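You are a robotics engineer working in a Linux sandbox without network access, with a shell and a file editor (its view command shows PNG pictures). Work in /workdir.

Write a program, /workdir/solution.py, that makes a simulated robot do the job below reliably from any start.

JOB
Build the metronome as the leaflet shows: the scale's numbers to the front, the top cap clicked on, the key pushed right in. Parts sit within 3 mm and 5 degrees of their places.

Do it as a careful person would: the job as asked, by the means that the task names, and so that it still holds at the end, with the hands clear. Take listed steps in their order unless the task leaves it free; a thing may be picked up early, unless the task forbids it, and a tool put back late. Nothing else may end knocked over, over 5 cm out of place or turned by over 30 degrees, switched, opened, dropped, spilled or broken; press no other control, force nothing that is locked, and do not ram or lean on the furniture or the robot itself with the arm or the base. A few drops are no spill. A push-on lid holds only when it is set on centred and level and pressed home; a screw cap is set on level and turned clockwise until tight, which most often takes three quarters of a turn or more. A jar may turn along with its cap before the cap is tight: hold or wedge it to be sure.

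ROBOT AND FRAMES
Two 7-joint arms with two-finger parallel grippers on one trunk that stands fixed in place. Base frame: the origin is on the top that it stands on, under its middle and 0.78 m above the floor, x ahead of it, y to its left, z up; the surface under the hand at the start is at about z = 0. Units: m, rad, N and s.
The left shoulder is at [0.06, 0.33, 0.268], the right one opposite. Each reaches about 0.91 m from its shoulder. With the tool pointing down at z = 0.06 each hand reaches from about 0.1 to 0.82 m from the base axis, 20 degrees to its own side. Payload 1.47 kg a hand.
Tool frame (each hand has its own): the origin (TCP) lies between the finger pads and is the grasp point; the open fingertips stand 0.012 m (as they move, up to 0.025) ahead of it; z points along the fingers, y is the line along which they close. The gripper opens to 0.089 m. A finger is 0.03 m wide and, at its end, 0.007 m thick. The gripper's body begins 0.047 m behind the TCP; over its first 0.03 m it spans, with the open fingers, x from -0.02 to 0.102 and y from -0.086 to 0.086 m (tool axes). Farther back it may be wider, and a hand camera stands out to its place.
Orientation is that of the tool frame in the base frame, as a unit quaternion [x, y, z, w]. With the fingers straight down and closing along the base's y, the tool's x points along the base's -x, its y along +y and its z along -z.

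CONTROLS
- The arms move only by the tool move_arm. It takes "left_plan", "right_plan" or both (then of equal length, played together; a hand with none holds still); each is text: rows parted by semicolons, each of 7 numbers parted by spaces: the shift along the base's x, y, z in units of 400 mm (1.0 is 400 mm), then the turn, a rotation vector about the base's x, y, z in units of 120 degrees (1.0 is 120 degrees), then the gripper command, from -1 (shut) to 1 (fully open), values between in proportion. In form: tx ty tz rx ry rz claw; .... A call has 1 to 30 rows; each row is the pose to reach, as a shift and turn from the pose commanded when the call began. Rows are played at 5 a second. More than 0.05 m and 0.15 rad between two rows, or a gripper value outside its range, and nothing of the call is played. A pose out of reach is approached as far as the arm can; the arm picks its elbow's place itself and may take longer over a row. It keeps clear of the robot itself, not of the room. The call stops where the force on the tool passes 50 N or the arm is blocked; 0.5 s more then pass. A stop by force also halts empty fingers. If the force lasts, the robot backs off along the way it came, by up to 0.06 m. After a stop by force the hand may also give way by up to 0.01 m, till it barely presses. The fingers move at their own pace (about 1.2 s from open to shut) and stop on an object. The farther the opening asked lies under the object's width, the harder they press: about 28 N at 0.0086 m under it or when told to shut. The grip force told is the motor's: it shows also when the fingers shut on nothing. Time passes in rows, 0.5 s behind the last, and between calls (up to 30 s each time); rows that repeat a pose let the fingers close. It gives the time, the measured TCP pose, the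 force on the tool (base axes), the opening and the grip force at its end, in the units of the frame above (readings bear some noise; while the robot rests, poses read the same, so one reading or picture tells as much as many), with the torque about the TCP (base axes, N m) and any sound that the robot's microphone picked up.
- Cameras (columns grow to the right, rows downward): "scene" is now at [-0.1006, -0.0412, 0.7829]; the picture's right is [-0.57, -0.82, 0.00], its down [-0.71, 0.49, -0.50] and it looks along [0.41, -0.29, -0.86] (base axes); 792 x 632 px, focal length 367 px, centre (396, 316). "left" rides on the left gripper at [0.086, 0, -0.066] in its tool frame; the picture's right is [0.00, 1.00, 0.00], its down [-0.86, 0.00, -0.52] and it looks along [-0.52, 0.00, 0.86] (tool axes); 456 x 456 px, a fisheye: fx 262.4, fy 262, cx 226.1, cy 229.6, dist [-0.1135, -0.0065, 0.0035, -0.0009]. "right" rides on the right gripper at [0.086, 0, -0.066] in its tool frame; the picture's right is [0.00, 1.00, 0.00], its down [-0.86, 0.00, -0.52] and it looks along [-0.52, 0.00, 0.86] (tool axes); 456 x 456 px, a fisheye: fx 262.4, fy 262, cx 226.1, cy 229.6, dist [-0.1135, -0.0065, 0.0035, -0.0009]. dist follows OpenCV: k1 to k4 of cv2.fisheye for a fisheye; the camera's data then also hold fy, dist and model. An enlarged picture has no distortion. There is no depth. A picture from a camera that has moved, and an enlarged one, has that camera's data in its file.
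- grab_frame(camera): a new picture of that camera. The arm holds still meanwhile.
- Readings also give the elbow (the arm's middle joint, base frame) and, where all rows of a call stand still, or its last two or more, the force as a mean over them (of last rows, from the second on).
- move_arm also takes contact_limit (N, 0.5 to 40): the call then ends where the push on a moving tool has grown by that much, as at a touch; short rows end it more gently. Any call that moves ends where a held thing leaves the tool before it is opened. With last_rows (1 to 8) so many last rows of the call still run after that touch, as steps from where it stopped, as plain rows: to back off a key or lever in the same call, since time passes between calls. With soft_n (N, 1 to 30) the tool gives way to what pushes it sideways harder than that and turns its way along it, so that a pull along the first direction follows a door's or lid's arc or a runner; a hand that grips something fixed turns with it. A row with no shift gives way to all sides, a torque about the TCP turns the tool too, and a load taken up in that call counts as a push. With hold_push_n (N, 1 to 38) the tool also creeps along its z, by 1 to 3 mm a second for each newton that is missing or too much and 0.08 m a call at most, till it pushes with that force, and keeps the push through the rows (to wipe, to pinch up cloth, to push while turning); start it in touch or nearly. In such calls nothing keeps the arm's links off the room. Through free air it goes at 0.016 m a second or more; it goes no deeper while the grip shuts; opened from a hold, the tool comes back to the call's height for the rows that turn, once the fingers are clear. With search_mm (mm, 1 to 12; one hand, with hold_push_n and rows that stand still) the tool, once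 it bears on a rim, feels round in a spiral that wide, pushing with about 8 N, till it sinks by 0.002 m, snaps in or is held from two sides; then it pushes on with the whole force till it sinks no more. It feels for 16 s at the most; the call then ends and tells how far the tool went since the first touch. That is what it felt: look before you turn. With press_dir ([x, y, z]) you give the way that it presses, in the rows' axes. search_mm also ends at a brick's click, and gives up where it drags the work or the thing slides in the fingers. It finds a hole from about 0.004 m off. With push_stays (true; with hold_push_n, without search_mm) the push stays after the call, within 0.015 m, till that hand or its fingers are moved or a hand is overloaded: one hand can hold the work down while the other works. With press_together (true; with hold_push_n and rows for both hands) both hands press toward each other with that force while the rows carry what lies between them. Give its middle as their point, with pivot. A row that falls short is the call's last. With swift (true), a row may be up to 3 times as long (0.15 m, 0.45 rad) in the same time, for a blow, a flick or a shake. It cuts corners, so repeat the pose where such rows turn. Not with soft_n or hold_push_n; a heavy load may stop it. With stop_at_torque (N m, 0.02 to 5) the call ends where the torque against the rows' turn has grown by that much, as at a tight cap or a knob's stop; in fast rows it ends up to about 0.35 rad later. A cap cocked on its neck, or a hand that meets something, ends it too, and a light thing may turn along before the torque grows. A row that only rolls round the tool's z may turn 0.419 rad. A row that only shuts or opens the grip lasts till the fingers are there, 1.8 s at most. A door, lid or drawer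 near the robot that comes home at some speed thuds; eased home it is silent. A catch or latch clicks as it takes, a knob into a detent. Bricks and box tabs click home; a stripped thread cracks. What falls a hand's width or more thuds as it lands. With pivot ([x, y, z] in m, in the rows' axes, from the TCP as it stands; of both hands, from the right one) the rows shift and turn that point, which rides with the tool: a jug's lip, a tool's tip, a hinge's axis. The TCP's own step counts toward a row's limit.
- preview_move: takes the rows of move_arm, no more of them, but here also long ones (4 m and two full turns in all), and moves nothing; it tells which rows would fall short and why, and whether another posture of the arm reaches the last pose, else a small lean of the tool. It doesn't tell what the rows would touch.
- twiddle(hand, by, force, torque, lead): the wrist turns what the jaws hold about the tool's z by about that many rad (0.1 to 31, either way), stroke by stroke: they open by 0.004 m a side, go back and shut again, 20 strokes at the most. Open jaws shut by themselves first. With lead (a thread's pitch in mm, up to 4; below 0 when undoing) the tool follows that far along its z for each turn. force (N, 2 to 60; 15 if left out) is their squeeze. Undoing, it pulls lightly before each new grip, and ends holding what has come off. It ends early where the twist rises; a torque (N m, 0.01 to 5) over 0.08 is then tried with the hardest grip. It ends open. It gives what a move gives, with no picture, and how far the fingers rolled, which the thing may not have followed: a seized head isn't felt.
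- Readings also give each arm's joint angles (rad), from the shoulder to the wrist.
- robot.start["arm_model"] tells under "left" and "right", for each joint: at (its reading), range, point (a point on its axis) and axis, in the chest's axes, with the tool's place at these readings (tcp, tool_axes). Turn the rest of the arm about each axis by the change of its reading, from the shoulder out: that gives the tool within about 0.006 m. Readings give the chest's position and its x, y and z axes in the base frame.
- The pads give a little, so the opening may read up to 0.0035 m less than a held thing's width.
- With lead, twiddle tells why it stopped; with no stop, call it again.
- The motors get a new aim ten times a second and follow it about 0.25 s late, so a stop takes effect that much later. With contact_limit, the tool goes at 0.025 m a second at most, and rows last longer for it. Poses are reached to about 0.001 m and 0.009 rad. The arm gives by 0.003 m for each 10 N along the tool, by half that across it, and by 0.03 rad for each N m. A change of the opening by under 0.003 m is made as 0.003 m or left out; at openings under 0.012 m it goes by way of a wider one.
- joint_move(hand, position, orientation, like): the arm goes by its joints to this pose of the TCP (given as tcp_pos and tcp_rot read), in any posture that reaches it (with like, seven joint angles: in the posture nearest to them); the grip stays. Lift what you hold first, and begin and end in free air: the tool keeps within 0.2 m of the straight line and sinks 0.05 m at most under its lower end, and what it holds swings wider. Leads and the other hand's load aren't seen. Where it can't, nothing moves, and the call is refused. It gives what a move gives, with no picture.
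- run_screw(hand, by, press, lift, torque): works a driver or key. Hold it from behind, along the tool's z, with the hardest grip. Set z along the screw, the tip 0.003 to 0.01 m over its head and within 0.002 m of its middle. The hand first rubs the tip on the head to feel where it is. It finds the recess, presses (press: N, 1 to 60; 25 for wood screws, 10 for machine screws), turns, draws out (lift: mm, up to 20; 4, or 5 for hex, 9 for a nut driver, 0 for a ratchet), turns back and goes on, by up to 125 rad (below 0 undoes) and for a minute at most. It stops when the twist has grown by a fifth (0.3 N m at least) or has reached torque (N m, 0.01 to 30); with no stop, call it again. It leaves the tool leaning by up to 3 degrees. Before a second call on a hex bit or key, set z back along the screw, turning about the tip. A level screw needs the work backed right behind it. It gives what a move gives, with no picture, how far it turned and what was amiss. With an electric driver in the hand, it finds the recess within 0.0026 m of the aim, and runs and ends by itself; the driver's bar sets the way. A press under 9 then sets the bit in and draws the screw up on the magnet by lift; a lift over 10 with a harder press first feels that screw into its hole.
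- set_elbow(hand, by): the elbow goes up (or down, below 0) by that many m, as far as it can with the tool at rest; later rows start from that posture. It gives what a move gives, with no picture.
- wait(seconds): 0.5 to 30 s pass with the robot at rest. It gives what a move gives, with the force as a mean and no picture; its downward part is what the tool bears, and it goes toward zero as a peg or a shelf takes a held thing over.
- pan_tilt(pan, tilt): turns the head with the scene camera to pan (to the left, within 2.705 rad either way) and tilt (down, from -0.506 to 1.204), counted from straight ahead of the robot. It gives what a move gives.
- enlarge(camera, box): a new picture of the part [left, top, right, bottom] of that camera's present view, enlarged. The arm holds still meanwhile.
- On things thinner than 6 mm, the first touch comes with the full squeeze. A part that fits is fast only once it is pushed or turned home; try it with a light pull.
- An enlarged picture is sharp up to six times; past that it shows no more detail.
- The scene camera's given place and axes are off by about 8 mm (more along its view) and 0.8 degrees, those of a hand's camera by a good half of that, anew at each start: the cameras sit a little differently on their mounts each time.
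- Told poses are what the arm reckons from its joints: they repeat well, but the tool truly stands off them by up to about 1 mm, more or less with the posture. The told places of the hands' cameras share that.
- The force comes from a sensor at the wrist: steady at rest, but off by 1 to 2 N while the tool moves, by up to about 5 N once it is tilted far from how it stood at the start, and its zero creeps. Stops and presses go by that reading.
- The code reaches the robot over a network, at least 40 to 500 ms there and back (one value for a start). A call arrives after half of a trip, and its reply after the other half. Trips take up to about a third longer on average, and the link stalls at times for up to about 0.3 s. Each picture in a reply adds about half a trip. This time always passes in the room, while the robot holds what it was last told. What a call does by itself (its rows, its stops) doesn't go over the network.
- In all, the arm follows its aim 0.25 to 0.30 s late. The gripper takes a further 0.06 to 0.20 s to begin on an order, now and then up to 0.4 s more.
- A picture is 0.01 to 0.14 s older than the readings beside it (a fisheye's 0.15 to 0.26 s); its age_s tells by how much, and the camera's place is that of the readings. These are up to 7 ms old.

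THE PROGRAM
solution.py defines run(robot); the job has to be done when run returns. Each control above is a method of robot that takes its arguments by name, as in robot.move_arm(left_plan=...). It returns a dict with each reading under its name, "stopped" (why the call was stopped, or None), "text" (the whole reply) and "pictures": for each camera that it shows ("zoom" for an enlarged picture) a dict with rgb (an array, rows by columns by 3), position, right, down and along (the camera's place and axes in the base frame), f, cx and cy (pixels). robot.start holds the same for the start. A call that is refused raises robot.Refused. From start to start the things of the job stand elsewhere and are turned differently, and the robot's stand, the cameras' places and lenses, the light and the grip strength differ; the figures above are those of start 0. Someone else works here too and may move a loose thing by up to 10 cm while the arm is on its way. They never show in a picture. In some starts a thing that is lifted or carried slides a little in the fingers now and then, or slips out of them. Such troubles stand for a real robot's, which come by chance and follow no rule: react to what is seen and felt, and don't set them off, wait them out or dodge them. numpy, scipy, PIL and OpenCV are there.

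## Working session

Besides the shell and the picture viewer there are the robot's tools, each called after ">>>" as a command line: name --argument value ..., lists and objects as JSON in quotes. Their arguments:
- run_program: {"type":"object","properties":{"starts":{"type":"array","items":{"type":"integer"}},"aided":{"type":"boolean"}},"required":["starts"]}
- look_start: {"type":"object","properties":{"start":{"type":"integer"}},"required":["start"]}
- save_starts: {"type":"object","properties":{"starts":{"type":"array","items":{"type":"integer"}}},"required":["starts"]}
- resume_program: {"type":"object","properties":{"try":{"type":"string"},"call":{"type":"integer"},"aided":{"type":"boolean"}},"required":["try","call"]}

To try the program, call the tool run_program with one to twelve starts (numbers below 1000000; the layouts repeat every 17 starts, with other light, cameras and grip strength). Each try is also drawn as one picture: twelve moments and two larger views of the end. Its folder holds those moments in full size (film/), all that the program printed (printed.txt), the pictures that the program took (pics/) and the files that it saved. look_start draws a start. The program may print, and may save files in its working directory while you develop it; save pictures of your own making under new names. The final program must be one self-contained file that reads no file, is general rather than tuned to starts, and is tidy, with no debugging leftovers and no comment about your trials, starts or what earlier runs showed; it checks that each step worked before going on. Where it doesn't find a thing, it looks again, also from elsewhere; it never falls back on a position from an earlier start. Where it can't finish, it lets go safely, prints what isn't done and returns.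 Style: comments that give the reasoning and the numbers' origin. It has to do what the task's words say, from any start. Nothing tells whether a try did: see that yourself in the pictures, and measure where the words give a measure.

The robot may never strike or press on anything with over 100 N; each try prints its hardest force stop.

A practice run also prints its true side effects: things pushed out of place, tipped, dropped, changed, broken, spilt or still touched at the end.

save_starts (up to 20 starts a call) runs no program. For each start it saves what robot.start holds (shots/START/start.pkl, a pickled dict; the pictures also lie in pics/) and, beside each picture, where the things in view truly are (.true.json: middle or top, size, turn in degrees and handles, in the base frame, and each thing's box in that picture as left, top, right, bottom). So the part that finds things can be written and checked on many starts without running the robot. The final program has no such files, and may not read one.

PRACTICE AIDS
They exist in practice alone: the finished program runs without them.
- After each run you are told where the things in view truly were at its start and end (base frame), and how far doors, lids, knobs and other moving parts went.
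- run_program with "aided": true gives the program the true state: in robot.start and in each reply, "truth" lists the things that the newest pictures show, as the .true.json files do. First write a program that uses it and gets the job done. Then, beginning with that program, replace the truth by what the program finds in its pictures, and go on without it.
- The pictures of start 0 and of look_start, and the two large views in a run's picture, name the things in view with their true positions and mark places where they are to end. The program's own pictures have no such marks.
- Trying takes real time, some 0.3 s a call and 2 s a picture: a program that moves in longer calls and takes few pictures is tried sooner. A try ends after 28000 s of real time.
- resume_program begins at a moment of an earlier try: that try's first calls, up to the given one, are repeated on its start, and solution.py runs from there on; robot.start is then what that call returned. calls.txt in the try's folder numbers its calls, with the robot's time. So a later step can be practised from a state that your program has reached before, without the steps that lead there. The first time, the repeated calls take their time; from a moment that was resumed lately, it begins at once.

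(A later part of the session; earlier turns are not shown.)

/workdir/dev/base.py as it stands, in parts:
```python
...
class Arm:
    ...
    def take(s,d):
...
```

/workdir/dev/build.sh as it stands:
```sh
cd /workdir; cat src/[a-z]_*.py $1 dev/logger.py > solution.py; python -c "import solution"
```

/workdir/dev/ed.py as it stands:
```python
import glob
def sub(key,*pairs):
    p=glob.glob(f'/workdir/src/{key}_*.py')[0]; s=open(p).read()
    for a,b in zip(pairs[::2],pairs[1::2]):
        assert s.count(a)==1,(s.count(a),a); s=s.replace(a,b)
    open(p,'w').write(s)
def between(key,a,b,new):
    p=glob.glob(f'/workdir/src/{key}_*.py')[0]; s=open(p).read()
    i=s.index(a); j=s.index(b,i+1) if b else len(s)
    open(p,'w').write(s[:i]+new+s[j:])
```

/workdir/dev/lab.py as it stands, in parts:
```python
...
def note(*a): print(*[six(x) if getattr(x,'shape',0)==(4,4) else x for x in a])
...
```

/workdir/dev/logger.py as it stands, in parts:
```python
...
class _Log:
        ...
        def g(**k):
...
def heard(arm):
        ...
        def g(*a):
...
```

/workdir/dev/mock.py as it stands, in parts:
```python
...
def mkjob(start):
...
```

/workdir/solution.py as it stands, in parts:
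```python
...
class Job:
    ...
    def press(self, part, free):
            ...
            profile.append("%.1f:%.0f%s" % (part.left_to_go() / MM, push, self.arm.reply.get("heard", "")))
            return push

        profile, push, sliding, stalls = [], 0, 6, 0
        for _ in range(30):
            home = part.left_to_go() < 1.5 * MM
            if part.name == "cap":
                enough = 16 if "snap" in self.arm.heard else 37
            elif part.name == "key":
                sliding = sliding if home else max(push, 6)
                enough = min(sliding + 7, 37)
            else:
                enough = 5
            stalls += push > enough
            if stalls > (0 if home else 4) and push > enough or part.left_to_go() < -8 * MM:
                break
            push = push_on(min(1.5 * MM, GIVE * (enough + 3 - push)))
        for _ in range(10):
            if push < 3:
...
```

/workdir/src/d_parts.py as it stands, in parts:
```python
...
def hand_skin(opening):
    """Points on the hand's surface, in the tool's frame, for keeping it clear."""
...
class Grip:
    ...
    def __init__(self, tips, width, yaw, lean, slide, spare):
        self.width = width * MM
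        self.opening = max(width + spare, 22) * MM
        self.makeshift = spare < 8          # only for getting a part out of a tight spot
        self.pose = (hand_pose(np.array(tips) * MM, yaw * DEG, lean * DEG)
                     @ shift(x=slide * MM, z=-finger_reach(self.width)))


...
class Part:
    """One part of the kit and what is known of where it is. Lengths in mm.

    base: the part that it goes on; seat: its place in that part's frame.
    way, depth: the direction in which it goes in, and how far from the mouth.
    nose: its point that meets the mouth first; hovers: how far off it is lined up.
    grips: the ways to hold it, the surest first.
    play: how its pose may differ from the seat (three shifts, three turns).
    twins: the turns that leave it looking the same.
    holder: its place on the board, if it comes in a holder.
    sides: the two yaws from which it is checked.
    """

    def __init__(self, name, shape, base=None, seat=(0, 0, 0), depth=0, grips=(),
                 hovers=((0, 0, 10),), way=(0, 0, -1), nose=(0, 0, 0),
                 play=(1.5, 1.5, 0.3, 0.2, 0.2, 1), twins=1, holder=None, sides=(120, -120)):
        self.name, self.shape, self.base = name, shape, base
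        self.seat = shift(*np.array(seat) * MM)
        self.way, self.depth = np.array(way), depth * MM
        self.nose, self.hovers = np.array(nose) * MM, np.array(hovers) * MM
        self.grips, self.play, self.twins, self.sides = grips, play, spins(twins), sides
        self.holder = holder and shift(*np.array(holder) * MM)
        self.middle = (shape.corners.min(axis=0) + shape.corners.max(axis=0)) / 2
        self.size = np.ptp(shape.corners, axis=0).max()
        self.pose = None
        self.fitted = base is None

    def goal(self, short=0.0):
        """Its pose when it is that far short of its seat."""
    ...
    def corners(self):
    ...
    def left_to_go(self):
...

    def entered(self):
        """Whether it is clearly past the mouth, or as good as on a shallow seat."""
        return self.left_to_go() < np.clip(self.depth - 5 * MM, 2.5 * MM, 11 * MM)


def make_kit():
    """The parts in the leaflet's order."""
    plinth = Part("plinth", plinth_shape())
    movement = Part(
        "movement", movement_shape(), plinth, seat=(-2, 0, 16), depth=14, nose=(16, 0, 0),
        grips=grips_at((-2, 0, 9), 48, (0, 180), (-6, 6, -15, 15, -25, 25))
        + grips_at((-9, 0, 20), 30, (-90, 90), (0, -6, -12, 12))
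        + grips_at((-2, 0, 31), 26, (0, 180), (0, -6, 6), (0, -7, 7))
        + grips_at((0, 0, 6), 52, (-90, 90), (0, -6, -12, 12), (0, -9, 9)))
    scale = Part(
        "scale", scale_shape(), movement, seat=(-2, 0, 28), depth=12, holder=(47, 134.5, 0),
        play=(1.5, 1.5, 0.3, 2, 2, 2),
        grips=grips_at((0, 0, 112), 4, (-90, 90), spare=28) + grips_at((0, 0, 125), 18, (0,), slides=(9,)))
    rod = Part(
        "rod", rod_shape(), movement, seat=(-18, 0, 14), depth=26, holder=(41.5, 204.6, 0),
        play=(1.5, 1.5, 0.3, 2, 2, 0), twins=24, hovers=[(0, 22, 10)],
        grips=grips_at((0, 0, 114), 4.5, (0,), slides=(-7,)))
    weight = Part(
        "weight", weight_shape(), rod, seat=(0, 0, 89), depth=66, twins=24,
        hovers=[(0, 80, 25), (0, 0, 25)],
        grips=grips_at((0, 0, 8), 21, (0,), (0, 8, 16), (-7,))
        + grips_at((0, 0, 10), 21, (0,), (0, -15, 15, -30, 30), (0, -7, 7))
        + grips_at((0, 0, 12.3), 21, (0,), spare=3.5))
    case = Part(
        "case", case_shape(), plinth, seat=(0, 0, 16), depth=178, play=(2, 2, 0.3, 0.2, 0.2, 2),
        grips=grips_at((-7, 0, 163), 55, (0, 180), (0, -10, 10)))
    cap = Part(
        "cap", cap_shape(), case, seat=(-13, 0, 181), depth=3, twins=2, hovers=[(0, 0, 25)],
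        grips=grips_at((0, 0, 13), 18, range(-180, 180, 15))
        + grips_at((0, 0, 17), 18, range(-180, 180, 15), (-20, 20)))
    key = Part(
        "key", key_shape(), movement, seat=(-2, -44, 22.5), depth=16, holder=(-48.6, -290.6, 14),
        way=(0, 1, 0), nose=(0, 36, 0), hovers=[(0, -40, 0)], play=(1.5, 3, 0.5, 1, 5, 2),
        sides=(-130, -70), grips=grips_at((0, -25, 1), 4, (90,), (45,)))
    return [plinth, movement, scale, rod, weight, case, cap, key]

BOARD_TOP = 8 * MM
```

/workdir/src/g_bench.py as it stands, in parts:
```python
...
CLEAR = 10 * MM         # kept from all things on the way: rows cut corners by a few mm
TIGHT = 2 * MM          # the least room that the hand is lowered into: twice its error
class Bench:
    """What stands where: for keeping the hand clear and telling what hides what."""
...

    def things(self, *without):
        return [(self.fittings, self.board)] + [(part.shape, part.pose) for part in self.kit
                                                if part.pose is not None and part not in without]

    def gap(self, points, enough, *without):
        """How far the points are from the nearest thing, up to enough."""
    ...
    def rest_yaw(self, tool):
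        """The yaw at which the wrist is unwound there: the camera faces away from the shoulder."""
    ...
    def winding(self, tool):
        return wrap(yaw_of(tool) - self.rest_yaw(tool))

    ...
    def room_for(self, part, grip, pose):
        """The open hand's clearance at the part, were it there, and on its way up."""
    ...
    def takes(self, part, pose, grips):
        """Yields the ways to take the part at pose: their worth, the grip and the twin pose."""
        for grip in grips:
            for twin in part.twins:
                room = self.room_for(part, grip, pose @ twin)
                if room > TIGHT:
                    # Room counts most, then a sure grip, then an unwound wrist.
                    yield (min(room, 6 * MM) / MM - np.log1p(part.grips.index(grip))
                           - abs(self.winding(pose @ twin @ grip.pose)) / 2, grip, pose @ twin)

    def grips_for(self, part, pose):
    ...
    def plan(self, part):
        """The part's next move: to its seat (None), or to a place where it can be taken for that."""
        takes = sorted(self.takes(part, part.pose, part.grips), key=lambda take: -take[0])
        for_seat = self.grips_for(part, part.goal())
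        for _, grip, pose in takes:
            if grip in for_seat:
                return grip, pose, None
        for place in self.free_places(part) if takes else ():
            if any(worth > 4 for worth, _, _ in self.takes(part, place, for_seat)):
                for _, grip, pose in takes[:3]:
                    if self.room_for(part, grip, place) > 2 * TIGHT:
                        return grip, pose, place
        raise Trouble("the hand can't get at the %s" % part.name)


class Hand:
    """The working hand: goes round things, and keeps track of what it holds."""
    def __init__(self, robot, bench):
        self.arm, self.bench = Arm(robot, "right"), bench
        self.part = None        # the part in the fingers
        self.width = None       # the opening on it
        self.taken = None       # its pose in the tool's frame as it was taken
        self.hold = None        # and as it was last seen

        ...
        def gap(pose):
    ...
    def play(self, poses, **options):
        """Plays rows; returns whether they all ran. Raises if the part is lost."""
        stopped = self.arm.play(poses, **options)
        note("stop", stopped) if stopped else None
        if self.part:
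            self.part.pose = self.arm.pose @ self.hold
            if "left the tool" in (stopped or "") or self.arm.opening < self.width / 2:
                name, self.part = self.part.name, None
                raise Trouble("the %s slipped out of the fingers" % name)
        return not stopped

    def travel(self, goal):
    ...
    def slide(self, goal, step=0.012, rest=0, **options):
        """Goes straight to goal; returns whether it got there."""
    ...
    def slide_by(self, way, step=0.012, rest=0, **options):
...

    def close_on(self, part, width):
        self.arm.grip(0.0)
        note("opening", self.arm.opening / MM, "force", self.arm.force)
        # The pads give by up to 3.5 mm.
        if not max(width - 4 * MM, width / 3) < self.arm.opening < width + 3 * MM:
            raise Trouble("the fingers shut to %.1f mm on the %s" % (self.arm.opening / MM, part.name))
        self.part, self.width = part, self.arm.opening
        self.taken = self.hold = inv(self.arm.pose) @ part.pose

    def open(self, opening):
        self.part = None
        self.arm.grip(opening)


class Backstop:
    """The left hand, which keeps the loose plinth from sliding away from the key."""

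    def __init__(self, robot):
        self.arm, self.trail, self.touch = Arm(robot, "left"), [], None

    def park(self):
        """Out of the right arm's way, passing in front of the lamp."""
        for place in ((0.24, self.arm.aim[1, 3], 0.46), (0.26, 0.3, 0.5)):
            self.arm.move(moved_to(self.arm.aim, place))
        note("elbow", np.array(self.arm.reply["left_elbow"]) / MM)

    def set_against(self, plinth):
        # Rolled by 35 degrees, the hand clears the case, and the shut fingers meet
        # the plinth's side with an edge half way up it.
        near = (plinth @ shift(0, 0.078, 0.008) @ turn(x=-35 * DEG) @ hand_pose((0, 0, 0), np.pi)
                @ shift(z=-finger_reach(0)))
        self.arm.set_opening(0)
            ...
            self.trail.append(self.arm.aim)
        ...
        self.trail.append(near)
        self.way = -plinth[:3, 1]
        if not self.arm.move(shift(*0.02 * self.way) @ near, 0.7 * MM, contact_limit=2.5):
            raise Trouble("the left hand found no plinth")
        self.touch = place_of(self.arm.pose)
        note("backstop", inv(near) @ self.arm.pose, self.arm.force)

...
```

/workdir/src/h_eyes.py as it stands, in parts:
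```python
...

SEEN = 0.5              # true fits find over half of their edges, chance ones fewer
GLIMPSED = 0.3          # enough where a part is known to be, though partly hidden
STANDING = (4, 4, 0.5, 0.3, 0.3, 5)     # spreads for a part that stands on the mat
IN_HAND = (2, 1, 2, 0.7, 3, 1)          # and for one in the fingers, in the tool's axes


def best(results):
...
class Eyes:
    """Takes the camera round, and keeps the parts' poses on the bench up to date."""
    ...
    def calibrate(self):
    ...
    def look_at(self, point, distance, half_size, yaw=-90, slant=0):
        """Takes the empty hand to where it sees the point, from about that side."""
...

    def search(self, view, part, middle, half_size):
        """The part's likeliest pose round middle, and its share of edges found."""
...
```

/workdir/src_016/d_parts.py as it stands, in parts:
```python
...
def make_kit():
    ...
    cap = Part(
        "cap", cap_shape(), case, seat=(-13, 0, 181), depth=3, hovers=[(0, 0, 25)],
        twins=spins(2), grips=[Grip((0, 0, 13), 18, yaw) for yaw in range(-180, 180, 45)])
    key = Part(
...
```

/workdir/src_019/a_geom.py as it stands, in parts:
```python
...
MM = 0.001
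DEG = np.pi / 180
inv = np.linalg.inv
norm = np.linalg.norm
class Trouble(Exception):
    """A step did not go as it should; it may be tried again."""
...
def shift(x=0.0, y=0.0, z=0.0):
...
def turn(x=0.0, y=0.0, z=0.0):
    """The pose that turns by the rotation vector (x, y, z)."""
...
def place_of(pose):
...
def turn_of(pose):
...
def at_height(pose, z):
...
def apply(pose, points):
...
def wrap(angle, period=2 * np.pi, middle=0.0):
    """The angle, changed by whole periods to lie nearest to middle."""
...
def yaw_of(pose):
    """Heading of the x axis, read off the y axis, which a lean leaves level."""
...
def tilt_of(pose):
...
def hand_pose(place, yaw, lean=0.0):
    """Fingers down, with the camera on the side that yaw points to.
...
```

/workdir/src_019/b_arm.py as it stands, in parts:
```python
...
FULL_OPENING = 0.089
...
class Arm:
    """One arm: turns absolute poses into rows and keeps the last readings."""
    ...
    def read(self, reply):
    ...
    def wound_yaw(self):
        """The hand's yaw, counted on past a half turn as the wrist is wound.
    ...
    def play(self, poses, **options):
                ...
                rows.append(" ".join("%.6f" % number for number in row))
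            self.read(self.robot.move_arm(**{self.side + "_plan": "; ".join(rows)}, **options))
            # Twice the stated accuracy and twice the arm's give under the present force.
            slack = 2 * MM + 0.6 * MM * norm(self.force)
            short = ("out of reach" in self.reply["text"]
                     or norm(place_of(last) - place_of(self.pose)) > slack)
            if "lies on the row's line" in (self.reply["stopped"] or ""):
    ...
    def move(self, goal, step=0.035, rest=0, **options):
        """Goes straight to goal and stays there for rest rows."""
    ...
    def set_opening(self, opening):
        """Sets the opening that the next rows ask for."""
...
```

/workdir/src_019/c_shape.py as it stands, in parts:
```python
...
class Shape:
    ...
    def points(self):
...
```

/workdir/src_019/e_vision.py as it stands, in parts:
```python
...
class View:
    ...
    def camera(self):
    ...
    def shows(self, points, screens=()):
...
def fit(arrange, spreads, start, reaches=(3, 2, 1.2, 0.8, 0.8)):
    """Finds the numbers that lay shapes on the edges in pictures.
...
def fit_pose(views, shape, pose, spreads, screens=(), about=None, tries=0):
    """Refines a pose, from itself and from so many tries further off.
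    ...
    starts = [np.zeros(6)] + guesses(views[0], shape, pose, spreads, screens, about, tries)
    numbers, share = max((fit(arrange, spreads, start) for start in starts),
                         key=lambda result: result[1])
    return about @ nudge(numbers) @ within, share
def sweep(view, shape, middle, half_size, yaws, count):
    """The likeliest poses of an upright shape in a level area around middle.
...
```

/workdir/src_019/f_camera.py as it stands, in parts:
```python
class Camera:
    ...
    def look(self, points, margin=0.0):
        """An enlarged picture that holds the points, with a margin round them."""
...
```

```bash
cd /workdir && cat > src/j_job.py <<'E'


# ----------------------------------------------------------------------- job

GIVE = 0.4 * MM         # of the arm and the pads together, for each newton of push
TRIES = 7               # for each part


class Job:
    def __init__(self, robot):
        self.bench = Bench(robot)
        self.hand = Hand(robot, self.bench)
        self.arm = self.hand.arm
        self.backstop = Backstop(robot)
        self.eyes = Eyes(robot, self.bench, self.hand)

    def over(self, part, tool):
        """The tool's pose, raised till the fingers are clear over the part and what stands by it."""
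        top = max(other.corners()[:, 2].max() for other in self.bench.kit
                  if other is part or other.fitted and part.at_seat())
        return shift(z=max(top + 1.5 * CLEAR - apply(tool, hand_skin(0.018))[:, 2].min(), 0)) @ tool

    def grasp(self, part, grip):
        """Looks at the part from over it and again from around it, and shuts the fingers on it."""
        hand, seated = self.hand, part.at_seat()
        self.arm.set_opening(max(grip.opening, 0.05))
        hand.travel(self.over(part, part.pose @ grip.pose))
        if not seated:
            self.eyes.see(part)
        tool = part.pose @ grip.pose
        self.arm.set_opening(grip.opening)
        hand.slide(at_height(tool, self.arm.aim[2, 3]), rest=2)
        hand.slide(tool, 0.005, rest=1, contact_limit=5)
        if norm(place_of(tool) - place_of(self.arm.pose)) > 2.5 * MM:
            raise Trouble("the fingers met something over the %s" % part.name)
        if not seated:
            self.eyes.see(part, part.look_alikes)
        hand.close_on(part, grip)

    def lift(self, part):
        """Lifts the part clear of the mat or its holder, even if it slides on the way."""
        hand = self.hand
        hand.slide_by((0, 0, 0.012) if not self.bench.in_holder(part, part.pose)
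                      else 0.055 * part.pose[:3, 2], 0.006, rest=2)
        self.eyes.see_held()

    def feel_for_hole(self, way, free):
        """Lets the arm's own search find a hole, and takes its push off again."""
        self.hand.play([self.arm.aim] * 3, hold_push_n=5, search_mm=3, press_dir=way.tolist())
        self.arm.aim = shift(*way * GIVE * ((free - self.arm.force) @ way)) @ self.arm.pose

    def set_down(self, part, place):
        hand, down = self.hand, np.array([0, 0, -1.0])
        in_holder = self.bench.in_holder(part, place)
        over = shift(z=0.045 if in_holder else 0.015) @ place
        hand.travel(over @ inv(hand.hold))
        self.eyes.see_held(must=False)
        hand.slide(over @ inv(hand.hold), rest=1)
        free = self.arm.force
        hand.slide(shift(z=-0.008) @ place @ inv(hand.hold), 0.002, contact_limit=3)
        if in_holder and part.pose[2, 3] - place[2, 3] > 0.01:
            self.feel_for_hole(down, free)
            hand.slide_by(down * (part.pose[2, 3] - place[2, 3] + 0.008), 0.002, contact_limit=3)
        note("set down", inv(place) @ part.pose)

    def insert(self, part):
        """Leads the held part into its seat and presses it. Returns whether it felt home."""
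        hand = self.hand
        for _ in range(4):
            self.eyes.line_up(part)
            way = part.goal()[:3, :3] @ part.way
            off = part.goal(part.left_to_go()) @ inv(hand.hold)
            if part.name == "weight":
                # It passes the scale's top 3.6 mm off; the rod's tip finds its hole from 2 mm.
                back = apply(inv(part.base.goal()) @ part.goal(part.depth), part.nose)[0] - 2.2 * MM
                off = shift(*-max(back, 0) * part.goal()[:3, 0]) @ off
            hand.slide(off, 0.006, rest=1)
            free = self.arm.force
            hand.slide_by(way * (part.left_to_go() + 6 * MM), 0.002 if part.depth < 0.1 else 0.004,
                          contact_limit=3.5)
            note("left", part.left_to_go() / MM, "force", self.arm.force - free, "at", inv(part.goal()) @ part.pose)
            early = part.left_to_go() - part.depth
            if early > 3 * MM and part.name in ("scale", "rod"):
                # It has slid along its length, which the camera, looking along it, hardly sees.
                hand.taken = hand.hold = hand.taken @ shift(*early * part.way)
            elif early > -2 * MM and part.name in ("scale", "rod", "key"):
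                self.feel_for_hole(way, free)
                note("search", "force", self.arm.force - free, "at", inv(part.goal()) @ part.pose)
            if part.left_to_go() < part.depth - (1.5 * MM if part.name in ("scale", "rod", "key") else 0):
                home = self.press(part, free)
                if part.left_to_go() < 2.5 * MM:
                    return home
            hand.slide_by(-way * max(part.depth + 3 * MM - part.left_to_go(), 5 * MM), 0.004)
            hand.slide(off, 0.006)
        raise Trouble("the %s does not go in" % part.name)

    def press(self, part, free):
        """Pushes the held part on in small steps. Returns whether it felt home.

        free is the force that was read in free air.
        """
        way = part.goal()[:3, :3] @ part.way

        def push_on(by):
            load = self.arm.force - free
            aside = load - way * (load @ way)
            if part.name == "key":
                # A quarter of the push, downward, keeps the movement from tipping on its pegs.
                aside[2] = min(aside[2] + 0.25 * load @ way, 0.5)
            self.hand.slide_by(way * by + 0.4 * GIVE * aside)
            push = (free - self.arm.force) @ way
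            self.backstop.push_back(push, self.arm.reply)
            profile.append("%.1f:%.0f%s" % (part.left_to_go() / MM, push, self.arm.reply.get("heard", "")))
            return push

        profile = []
        self.arm.heard, felt, push, stalls, home = "", [], 0, 0, False
        sliding = min(6 * part.tries, 30)
        for _ in range(30):
            left = part.left_to_go()
            felt.append((left, push))
            # At a stop, 4.5 N more move the hand by under a mm.
            firm = any(push - before > 4.5 and there - left < MM for there, before in felt)
            if part.name == "cap":
                most, home = 37, "snap" in self.arm.heard and push > 14
            elif part.name == "key":
                sliding = max(sliding, push) if left > 1.5 * MM else sliding
                most, home = min(sliding + 12, 37), left < 1.5 * MM and firm and push > sliding + 5
            else:
                most, home = 6, left < 2.5 * MM and push > 5
            stalls += push > most
            if home or stalls > 3 or left < -9 * MM:
                break
            push = push_on(min(1.5 * MM, GIVE * (most + 3 - push)))
        for _ in range(12):
            if push < 2.5:
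                break
            push = push_on(-GIVE * min(push - 1, 6))
        note("press", *profile, "force", self.arm.force - free, home, inv(part.goal()) @ part.pose)
        return home or "snap" in self.arm.heard

    def stance(self, part):
        """The pose in which a part with play in its seat is let go.

        The rod can't stand free. It is leaned to the front, where the weight
        passes the scale, and a little toward the key, whose push goes the other way.
        """
        if part.name == "rod":
            return part.goal() @ turn(0.4 * DEG, -1.3 * DEG)
        if part.name == "weight":
            # Let go half way, it ends on the rod's upper side, nearest to the middle.
            return part.base.goal() @ turn(0.3 * DEG, -0.85 * DEG) @ part.seat
        return part.goal()

    def settle(self, part):
        """Brings the held part into its stance and loosens the fingers, so that it comes to rest between them."""
        hand = self.hand
        if part.name in ("weight", "case"):
            hand.slide(at_height(self.arm.aim, self.arm.pose[2, 3] + MM))
        tool = at_height(self.stance(part) @ inv(hand.hold), self.arm.pose[2, 3])
        hand.slide(tool, 0.7 * MM, rest=1)
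        hand.slide_by(0.7 * (place_of(tool) - place_of(self.arm.pose)), rest=1)
        note("settle", inv(self.stance(part)) @ part.pose, self.arm.force)
        hand.open(hand.width + 3.5 * MM)
        hand.slide(self.arm.aim, rest=5)
        part.pose = self.stance(part)
        if part.name == "weight":
            part.base.pose = self.stance(part.base)

    def let_go(self, part):
        self.hand.open(self.hand.grip.opening)
        self.hand.slide(self.over(part, self.arm.aim), rest=1)
        self.backstop.withdraw()

    def fit_part(self, part):
        """Moves the part one step on: to a better place for taking it, into its seat, or home in it."""
        seated = part.at_seat()
        grip, part.pose, place = self.bench.plan(part)
        note("==", part.name, part.grips.index(grip), seated, place is not None and inv(self.bench.board) @ place)
        self.grasp(part, grip)
        if not seated:
            self.lift(part)
        if place is not None:
            self.set_down(part, place)
            self.let_go(part)
            return
        home = self.press(part, self.arm.force) if seated else self.insert(part)
        if part.name in ("scale", "rod", "weight", "case"):
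            self.settle(part)
        else:
            part.pose = part.goal()
        self.let_go(part)
        for thing in self.eyes.inspect(part):
            if thing is part or thing.name in ("scale", "rod"):
                thing.fitted = thing.in_place()
        # A stop that was not felt clearly is felt for once more; the cap must be heard.
        if not home and (part.tries < 2 or part.name == "cap"):
            part.fitted = False
        if part.name == "rod" and part.tries < 4 and (inv(part.goal()) @ part.pose)[0, 2] > 0.3 * DEG:
            part.fitted = False

    def free_hands(self):
        """Leaves what is held in its seat or where it was taken, and draws both hands off."""
        hand, part = self.hand, self.hand.part
        if part and not part.at_seat():
            self.set_down(part, hand.source)
        if part:
            self.let_go(part)
        else:
            hand.open(max(self.arm.opening + 0.006, 0.02))
            hand.slide_by((0, 0, np.clip(0.23 - self.arm.pose[2, 3], 0, 0.06)), 0.005, contact_limit=8)
        self.backstop.withdraw()

    def build(self):
        bench = self.bench
        self.backstop.park()
        self.eyes.calibrate()
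        trouble = None
        while bench.loose():
            part = bench.loose()[0]
            part.tries += 1
            if part.tries > TRIES:
                raise trouble or Trouble("the %s does not stay in its place" % part.name)
            try:
                if trouble:
                    self.free_hands()
                if trouble or part.pose is None:
                    self.eyes.survey()
                self.fit_part(part)
                trouble = None
            except Trouble as reason:
                note("TROUBLE", reason)
                print("Trying again: %s." % reason)
                trouble = reason
        self.hand.travel(hand_pose(apply(bench.board, (-0.02, -0.25, 0.28)), -60 * DEG))

    def give_up(self, reason):
        try:
            self.free_hands()
        except Trouble:
            # The part can't be taken back, so it is lowered on the spot.
            self.arm.move(shift(z=-0.3) @ self.arm.aim, 0.004, contact_limit=3)
            self.hand.open(self.arm.opening + 0.01)
            self.arm.move(shift(z=0.08) @ self.arm.aim, 0.005, contact_limit=8)
            self.backstop.withdraw()
        print("Stopped: %s. Not fitted: %s." % (
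            reason, ", ".join(part.name for part in self.bench.loose()) or "nothing"))


def run(robot):
    job = Job(robot)
    try:
        job.build()
        print("The metronome is built.")
    except Trouble as reason:
        job.give_up(reason)
E
python - <<'E'
import sys; sys.path.insert(0,'dev')
from ed import *
sub('b','''            self.read(self.robot.move_arm(**{self.side + "_plan": "; ".join(rows)}, **options))
''','''            try:
                self.read(self.robot.move_arm(**{self.side + "_plan": "; ".join(rows)}, **options))
            except self.robot.Refused as refusal:
                return "refused: %s" % refusal
''')
between('d','    def entered(self)','def make_kit','''    def misfit(self, point):
        """How far the part is off its seat: the distance at a point of it, and the angle."""
        off = inv(self.goal()) @ self.pose
        return norm(apply(off, point) - point), min(norm(turn_of(off @ twin)) for twin in self.twins)

    def at_seat(self):
        """Whether it is past the mouth of its seat, so that it only needs pressing or setting right."""
        distance, angle = self.misfit(self.nose)
        return distance < np.clip(self.depth - 4 * MM, 3 * MM, 12 * MM) and angle < 10 * DEG

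    def in_place(self):
        """The job's 3 mm and 5 degrees, less the error of measuring them."""
        distance, angle = self.misfit(self.nose if self.name in ("rod", "key") else self.middle)
        return (distance < 2.6 * MM and angle < 4.5 * DEG
                and (self.name != "key" or self.left_to_go() < MM))


''')
sub('d','''        self.fitted = base is None
''','''        self.fitted, self.tries = base is None, 0
''','twins=1, holder=None, sides=(120, -120)):','twins=1, look_alikes=(0,), holder=None,\n                 sides=(120, -120)):',
'''        self.holder = holder and''','''        self.look_alikes = [turn(z=yaw * DEG) for yaw in look_alikes]
        self.holder = holder and''',
'''    holder: its place''','''    look_alikes: the yaws that only a close look tells apart.
    holder: its place''',
'depth=3, twins=2, hovers=[(0, 0, 25)],','depth=3, hovers=[(0, 0, 25)],\n        twins=2, look_alikes=(0, 90),',
'play=(1.5, 1.5, 0.3, 2, 2, 2),','play=(1.5, 1.5, 0.3, 2, 2, 2), hovers=[(0, 0, 22)],',
'4.5, (0,), slides=(-7,))','4.5, (0,), slides=(-7, -10))')
sub('g','''    def things(self, *without):''','''    def loose(self):
        return [part for part in self.kit if not part.fitted]

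    def in_holder(self, part, pose):
        return (part.holder is not None and tilt_of(pose) < 10 * DEG
                and norm(place_of(self.board @ part.holder) - place_of(pose)) < 8 * MM)

    def things(self, *without):''',
'''        return wrap(yaw_of(tool) - self.rest_yaw(tool))''','''        """How far the wrist is wound. Wound far to the right, the elbow swings toward the head."""
        return wrap(yaw_of(tool) - self.rest_yaw(tool), middle=20 * DEG)''',
'''                    yield (min(room, 6 * MM) / MM - np.log1p(part.grips.index(grip))
                           - abs(self.winding(pose @ twin @ grip.pose)) / 2, grip, pose @ twin)''',
'''                    wound = sum(self.winding(end @ grip.pose) ** 2 for end in (pose @ twin, part.goal()))
                    yield min(room, 6 * MM) / MM - grip.rank - wound / 6, grip, pose @ twin''',
'''        takes = sorted(self.takes(part, part.pose, part.grips), key=lambda take: -take[0])
        for_seat = self.grips_for(part, part.goal())
''','''        for_seat = self.grips_for(part, part.goal())
        if part.at_seat():
            for grip in for_seat:
                if self.room_for(part, grip, part.pose) > TIGHT:
                    return grip, part.pose, None
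            raise Trouble("the hand can't get at the %s" % part.name)
        takes = sorted(self.takes(part, part.pose, part.grips), key=lambda take: -take[0])
''',
'''        self.width = None       # the opening on it
''','''        self.grip = None        # the grip on it
        self.width = None       # the opening on it
        self.source = None      # where it was taken
''')
between('g','    def close_on(self','    def open(self','''    def close_on(self, part, grip):
        self.arm.grip(0.0)
        # The pads give by up to 3.5 mm.
        if not max(grip.width - 4 * MM, grip.width / 3) < self.arm.opening < grip.width + 3 * MM:
            raise Trouble("the fingers shut to %.1f mm on the %s" % (self.arm.opening / MM, part.name))
        self.part, self.grip, self.width, self.source = part, grip, self.arm.opening, part.pose
        self.taken = self.hold = inv(self.arm.pose) @ part.pose

''')
between('g','''        self.touch = place_of''',None,'''        self.touching = True

    def push_back(self, push, reply):
        """Takes up two thirds of the key's push; the plinth's friction on the mat holds the rest."""
        if self.touching:
            self.arm.read(reply)
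            missing = 0.67 * push - (self.free - self.arm.force) @ self.way
            if abs(missing) > 1.5:
                self.arm.move(shift(*0.3 * MM * missing * self.way) @ self.arm.aim)
            note("back", push, missing, (self.free - self.arm.force) @ self.way, self.arm.pose[1, 3] / MM)

    def withdraw(self):
        self.touching = False
        while self.trail:
            self.arm.move(self.trail.pop(), 0.025, rest=1)
''')
sub('g','self.arm, self.trail, self.touch = Arm(robot, "left"), [], None','self.arm, self.trail, self.touching = Arm(robot, "left"), [], False\n        self.way = self.free = None',
'self.way = -plinth[:3, 1]','self.way, self.free = -plinth[:3, 1], self.arm.force','''        note("elbow", np.array(self.arm.reply["left_elbow"]) / MM)
''','')
sub('d','''        self.look_alikes = [turn''','''        for index, grip in enumerate(grips):
            grip.rank = np.log1p(sum(other.kind != grip.kind for other in grips[:index]))
        self.look_alikes = [turn''','''        self.width = width * MM
''','''        self.width, self.kind = width * MM, (tips, lean, slide)
''')
sub('j','''        home = self.press(part, self.arm.force) if''','''        if part.name == "key":
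            self.backstop.set_against(self.bench["plinth"].pose)
        home = self.press(part, self.arm.force) if''')
sub('e','''    numbers, share = max((fit(arrange, spreads, start) for start in starts),
                         key=lambda result: result[1])''','''    # Of two fits that are about as good, the nearer one is the likelier.
    numbers, share = max((fit(arrange, spreads, start) for start in starts),
                         key=lambda result: result[1] - 0.01 * norm(result[0] / (spreads + 1e-9)))''')
between('h','    def search(self',None,'''    def search(self, view, part, middle, half_size, lost):
        """The part's likeliest pose round middle, and its share of edges found."""
        bench = self.bench
        screens = bench.things(*lost)
        likely = [] if part.holder is None else [bench.board @ part.holder]
        if part.pose is not None:
            likely += [part.pose] if part.base is None else [part.goal()] * (part is bench.loose()[0])
        for pose in likely:
            if view.shows(apply(pose, part.shape.corners)).all():
                pose, share = fit_pose([view], part.shape, pose, part.play, screens, tries=3)
                if share > FOUND:
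                    return pose, 1.0
        if part.holder is not None:
            return None, 0.0

        def stands_free(pose):
            """What seems to stand within another thing is a part of that."""
            inside = min(part.shape.gap(apply(inv(pose) @ there, shape.points()), CLEAR)
                         for shape, there in screens)
            return min(inside, bench.gap(apply(pose, part.shape.points()), CLEAR, *lost)) > -3 * MM

        yaws = np.arange(0, 360 / len(part.twins), 8) * DEG
        poses = sweep(view, part.shape, np.r_[middle[:2], BOARD_TOP], half_size, yaws, 8)
        return best(fit_pose([view], part.shape, pose, STANDING) for pose in poses if stands_free(pose))

    def survey(self):
        """Looks over the board, from one place after another, till the loose parts are found."""
        bench = self.bench
        parts = bench.loose()
        found = {part: (None, 0.0) for part in parts}
        for y, distance, yaw in LOOKOUTS:
            # A part that has given trouble is looked for more thoroughly.
            lost = [part for part in parts if found[part][1] < min(SURE + 0.1 * max(part.tries - 2, 0), 1)]
            if not lost:
                break
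            middle = apply(bench.board, (-0.02, y, 0))
            view = self.look_at(middle, distance, 0.45 * distance, yaw)
            for part in sorted(lost, key=lambda part: -part.size):
                pose, share = self.search(view, part, middle, (0.14, 0.4 * distance), lost)
                note("find", part.name, inv(bench.board) @ pose, share) if share > 0.4 else None
                if share > max(found[part][1], FOUND):
                    found[part], part.pose = (pose, share), pose
                if found[part][1]:
                    lost.remove(part)
        for part in parts:
            part.pose = found[part][0]
        if parts[0].pose is None:
            raise Trouble("the %s is not to be seen" % parts[0].name)

    def see(self, part, turns=(np.eye(4),)):
        """Measures a part from where the hand is."""
        view = self.camera.look(part.corners(), 0.015)
        pose, share = best(fit_pose([view], part.shape, part.pose @ spin,
                                    STANDING if part.holder is None else part.play,
                                    self.bench.things(part), tries=3) for spin in turns)
        note("see", part.name, inv(part.pose) @ pose, share)
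        if share < 0.4:
            raise Trouble("the %s is not where it was" % part.name)
        part.pose = pose

    def see_held(self, views=None, must=True):
        """Measures how the part lies in the fingers: it may have slid down or swung."""
        hand, part = self.hand, self.hand.part
        views = views or [self.camera.look(part.corners(), 0.02)]
        tool, screens = views[0].tool, self.bench.things(part)

        def fit_slid(by, spreads, tries):
            return fit_pose(views, part.shape, shift(z=-by) @ tool @ hand.taken, spreads, screens,
                            tool @ shift(z=0.012), tries)

        pose, share = fit_slid(0, IN_HAND, 3)
        slid, slid_share = best(fit_slid(by, (4, 1, 4, 1, 8, 1), 2) for by in (6 * MM, 14 * MM))
        if slid_share > share + 0.08:
            pose, share, hand.taken = slid, slid_share, inv(tool) @ slid
            note("SLID")
        note("held", part.name, inv(tool @ hand.hold) @ pose, share, slid_share)
        if share > GLIMPSED + 0.05:
            part.pose, hand.hold = pose, inv(tool) @ pose
        elif must:
            raise Trouble("the %s can't be made out in the fingers" % part.name)

    def line_up(self, part):
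        """Holds the part off its seat and measures both in the same pictures."""
        hand, views = self.hand, []
        seen = self.bench["plinth"] if part.name == "key" else part.base
        for hover in part.hovers:
            hand.travel(part.goal(part.depth) @ shift(*hover) @ inv(hand.hold))
            mouth = apply(part.goal(part.depth), part.nose)
            views += [self.camera.look([*part.corners(), *seen.corners()], 0.008),
                      self.camera.look([mouth, apply(part.pose, part.nose)], 0.03)]
        self.see_held(views[-2:])
        pose, share = fit_pose(views, seen.shape, seen.pose, np.divide(seen.play, 2), self.bench.things(seen), tries=2)
        note("base", seen.name, inv(seen.pose) @ pose, share)
        if share < GLIMPSED:
            raise Trouble("the %s is not where it was" % seen.name)
        if part.name != "case":
            part.base.pose = pose @ inv(seen.pose) @ part.base.pose
            seen.pose = pose

    def inspect(self, part):
        """Measures a part on its seat, and those by it, from two sides. Returns them."""
        names = {"rod": ["movement", "scale"], "weight": ["movement", "scale", "rod"], "key": ["plinth"]}
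        things = [self.bench[name] for name in names.get(part.name, [part.base.name])] + [part]
        size = max(thing.size for thing in things)
        views = [self.look_at(apply(part.pose, part.middle), 0.19 + size / 2, 0.02 + 0.6 * size, yaw, 40)
                 for yaw in sorted(part.sides, key=lambda yaw: abs(yaw * DEG - self.arm.wound_yaw()))]
        for thing in things:
            screens = self.bench.things(thing)
            pose, share = fit_pose(views, thing.shape, thing.pose, thing.play, screens, tries=4)
            if thing is part:
                # It may also stand proud of its seat.
                proud = fit_pose(views, part.shape, part.goal(5 * MM), np.add(part.play, 2), screens, tries=4)
                note("proud", inv(part.goal()) @ proud[0], proud[1])
                pose, share = proud if proud[1] > share + 0.1 else (pose, share)
            note("check", thing.name, inv(thing.goal() if thing.base else self.bench.board) @ pose, share)
            if share > GLIMPSED:
                if thing.name == "plinth" and part.name == "key":
                    part.base.pose = pose @ inv(thing.pose) @ part.base.pose
                thing.pose = pose
            elif thing is part or thing.name in ("scale", "rod"):
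                thing.fitted = False
                raise Trouble("the %s is not on its seat" % thing.name)
        return things
''')
sub('h','''SEEN = 0.5              # true fits find over half of their edges, chance ones fewer
''','''SURE = 0.55             # true fits find over half of their edges
FOUND = 0.42            # chance fits of all but the smallest part find a third at the most
''','''IN_HAND = (2, 1, 2, 0.7, 3, 1)          # and for one in the fingers, in the tool's axes
''','''IN_HAND = (2, 1, 2, 0.7, 1.5, 1)        # and for one in the fingers, in the tool's axes
# For looking over the board: the y looked at, the distance and the hand's yaw.
LOOKOUTS = ((-0.2, 0.48, -90), (0.2, 0.38, -90), (0.25, 0.3, 90), (0.1, 0.3, 90),
            (0, 0.45, 0), (-0.15, 0.42, 90), (-0.3, 0.42, 0))
''')
E
sh dev/build.sh
```

```text
(no output)
```

```bash
cd /workdir && python - <<'E'
import sys; sys.path.insert(0,'dev')
from ed import *
between('h','    def search(self','    def see(self','''    def search(self, view, part, middle, half_size, lost):
        """The part's likeliest pose round middle, and its share of edges found."""
        bench = self.bench
        screens = bench.things(*lost)
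        likely = [part.pose] if part.fitted else [part.goal()] if part.tries and part.base.fitted else []
        for pose in likely + ([] if part.holder is None else [bench.board @ part.holder]):
            if view.shows(apply(pose, part.shape.corners)).all():
                pose, share = fit_pose([view], part.shape, pose, part.play, screens, tries=3)
                if share > FOUND:
                    return pose, 1.0
        if part.holder is not None:
            return None, 0.0

        def stands_free(pose):
            """What seems to stand within another thing is a part of that."""
            inside = min(part.shape.gap(apply(inv(pose) @ there, shape.points()), CLEAR)
                         for shape, there in screens)
            return min(inside, bench.gap(apply(pose, part.shape.corners), CLEAR, *lost) / 3) > -1.5 * MM

        yaws = np.arange(-40, 41, 4) if part.fitted else np.arange(0, 360 / len(part.twins), 8)
        poses = sweep(view, part.shape, np.r_[middle[:2], BOARD_TOP], half_size, yaws * DEG, 8)
        return best(result for result in (fit_pose([view], part.shape, pose, STANDING) for pose in poses)
                    if stands_free(result[0]))

    def survey(self, parts):
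        """Looks over the board, from one place after another, till the parts are found."""
        bench = self.bench
        found = {part: (None, 0.0) for part in parts}
        for y, distance, yaw in LOOKOUTS:
            # A part that has given trouble is looked for more thoroughly.
            lost = [part for part in parts if found[part][1] < min(SURE + 0.1 * max(part.tries - 2, 0), 1)]
            if not lost:
                break
            middle = apply(bench.board, (-0.02, y, 0))
            view = self.look_at(middle, distance, 0.45 * distance, yaw)
            for part in sorted(lost, key=lambda part: -part.size):
                pose, share = self.search(view, part, middle, (0.14, 0.4 * distance), lost)
                note("find", part.name, inv(bench.board) @ pose, share) if share > 0.4 else None
                if share > max(found[part][1], FOUND):
                    found[part] = pose, share
                    bench.put(part, pose)
                if found[part][1]:
                    lost.remove(part)
        for part in parts:
            if not part.fitted:
                part.pose = found[part][0]

''')
sub('h','''LOOKOUTS = ((-0.2, 0.48, -90), (0.2, 0.38, -90), (0.25, 0.3, 90), (0.1, 0.3, 90),
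            (0, 0.45, 0), (-0.15, 0.42, 90), (-0.3, 0.42, 0))''','''LOOKOUTS = ((-0.2, 0.48, -90), (0.2, 0.38, -90), (0.03, 0.4, 90), (0.25, 0.3, 90),
            (-0.15, 0.42, 90), (-0.3, 0.42, 0), (0, 0.45, 0))''',
'''        if part.name != "case":
            part.base.pose = pose @ inv(seen.pose) @ part.base.pose
            seen.pose = pose
''','''        if part.name != "case":     # which hides too much of the plinth for a close measure
            self.bench.put(seen, pose)
''','''                if thing.name == "plinth" and part.name == "key":
                    part.base.pose = pose @ inv(thing.pose) @ part.base.pose
                thing.pose = pose
''','''                self.bench.put(thing, pose)
''')
sub('g','''    def in_holder(self''','''    def put(self, part, pose):
        """Gives the part a new pose. What is fitted on the plinth goes along with that."""
        if part.base is None:
            for other in self.kit[1:]:
                if other.fitted:
                    other.pose = pose @ inv(part.pose) @ other.pose
        part.pose = pose

    def in_holder(self''','''                name, self.part = self.part.name, None
''','''                name, self.part.pose, self.part = self.part.name, None, None
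''','''        self.arm.grip(opening)

''','''        self.arm.grip(opening)

    def draw_off(self):
        """Opens the empty fingers a little and rises to where they can open fully."""
        self.open(max(self.arm.opening + 0.006, 0.02))
        skin = apply(self.arm.aim, hand_skin(FULL_OPENING))
        rise = max(np.arange(0.03, 0.13, 0.015), key=lambda rise: self.bench.gap(skin + (0, 0, rise), CLEAR))
        self.slide_by((0, 0, rise), 0.005, contact_limit=8)

''')
sub('d','self.fitted, self.tries = base is None, 0','self.fitted, self.tries, self.presses = base is None, 0, 0')
sub('j','''        sliding = min(6 * part.tries, 30)
''','''        part.presses += 1
        sliding = min(1 + 5 * part.presses, 30)
''','(part.tries < 2 or part.name == "cap")','(part.presses < 2 or part.name == "cap")','part.name == "rod" and part.tries < 4','part.name == "rod" and part.presses < 3',
'''            hand.open(max(self.arm.opening + 0.006, 0.02))
            hand.slide_by((0, 0, np.clip(0.23 - self.arm.pose[2, 3], 0, 0.06)), 0.005, contact_limit=8)
''','''            hand.draw_off()
''','''        if part:
            self.let_go(part)
        else:''','''        if part:
            self.let_go(part)
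        elif self.bench.board is not None:''','''                    self.free_hands()
                if trouble or part.pose is None:
                    self.eyes.survey()
''','''                    self.free_hands()
                    self.eyes.survey([bench["plinth"], *bench.loose()])
                elif part.pose is None:
                    self.eyes.survey(bench.loose())
                if part.pose is None:
                    raise Trouble("the %s is not to be seen" % part.name)
''','''(1.5 * MM if part.name in ("scale", "rod", "key") else 0):''','''{"movement": 0, "cap": 0, "weight": 4}.get(part.name, 1.5) * MM:''')
E
cat > dev/plan.py <<'E'
exec(open('/workdir/dev/mock.py').read())
note=lambda *a:None
def dry(j,parts):
    e=j.eyes; e.camera.look=lambda *a:None; e.see=e.see_held=lambda *a,**k:None; h=j.hand; out=[]
    for p in parts:
        o=p.name[:3]+':'
        try:
            for n in range(5):
                g,p.pose,place=j.bench.plan(p); o+='%d(%d w%d)'%(p.grips.index(g),j.bench.room_for(p,g,p.pose)/MM,j.bench.winding(p.pose@g.pose)/DEG)
                def grip(op): j.arm.asked=op; j.arm.opening=op or g.width
                j.arm.grip=grip; j.grasp(p,g); j.lift(p)
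                if place is None: break
                j.set_down(p,place); h.slide(place@inv(h.hold)); j.let_go(p); o+='R'
            for hv in p.hovers: h.travel(p.goal(p.depth)@shift(*hv)@inv(h.hold))
            o+='w%d'%(j.bench.winding(j.arm.aim)/DEG)
            h.slide(p.goal()@inv(h.hold)); j.let_go(p)
            globals()['fit_pose']=lambda v,s,p,*a,**k:(p,1); e.read_scale=lambda *a:a[-1]; e.inspect(p)
        except Trouble as x: o+=' !!'+str(x)[:30]; h.part=None; h.slide(at_height(j.arm.aim,.3))
        p.pose=p.goal(); p.fitted=True; out.append(o)
    return ' '.join(out)
if __name__=='__main__' and sys.argv[0].endswith('plan.py'):
  for s in [int(a) for a in sys.argv[1:]] or range(17):
    j=mkjob(s); t=time.time(); o=dry(j,j.bench.kit[1:]); j.hand.travel(hand_pose(apply(j.bench.board, (-0.02, -0.25, 0.28)), -60 * DEG))
    print(s,'%.0fs'%(time.time()-t),o,flush=True)
E
sh dev/build.sh; (python dev/plan.py 0 5 11 12 &  python dev/plan.py 13 14 15 7; wait) | cut -c1-300
```

```text
0 26s mov:0(10 w64)w-4 sca:1(10 w64)w85 rod:0(10 w-19)w-11 wei:0(10 w1)w-5 cas:0(10 w98)w-4 cap:18(8 w-48)w85 key:0(8 w141)w115
13 28s mov:0(10 w149)w-4 sca:1(10 w64)w85 rod:0(10 w-19)w-10 wei:0(9 w4)w-5 cas:0(10 w23)w-4 cap:8(10 w-21)w-64 key:0(8 w141)w115
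5 20s mov:19(10 w4)w109 sca:0(10 w-100)w-72 rod:0(10 w-7)w14 wei:6(10 w-3)w18 cas:0(10 w156)w18 cap:14(8 w-113)w48 key:0(8 w145)w128
14 29s mov:12(6 w-33)R0(6 w23)w-4 sca:1(10 w64)w85 rod:0(10 w-19)w-10 wei:0(10 w0)w-5 cas:1(10 w16)w175 cap:8(10 w-2)w-64 key:0(8 w141)w115
11 22s mov:15(10 w55)w73 sca:1(10 w58)w74 rod:0(10 w-24)w-22 wei:0(10 w7)w-17 cas:0(10 w-74)w-16 cap:9(9 w-55)w-61 key:0(8 w138)w106
12 23s mov:0(10 w190)w-4 sca:1(10 w64)w85 rod:0(10 w-19)w-10 wei:0(10 w6)w-5 cas:0(10 w34)w-4 cap:8(3 w-140)w-64 key:0(8 w141)w115
15 51s mov:30(7 w-112)w-4 sca:1(10 w64)w85 rod:0(10 w-19)w-10 wei:0(10 w6)w-5 cas:1(10 w15)w175 cap:8(10 w-21)w-64 key:0(8 w141)w115
7 33s mov:3(10 w154)w175 sca:1(10 w64)w85 rod:0(10 w-19)w-11 wei:18(2 w167)R0(6 w3)w-5 cas:0(10 w-155)w-4 cap:8(10 w-21)w-64 key:0(8 w141)w115
```

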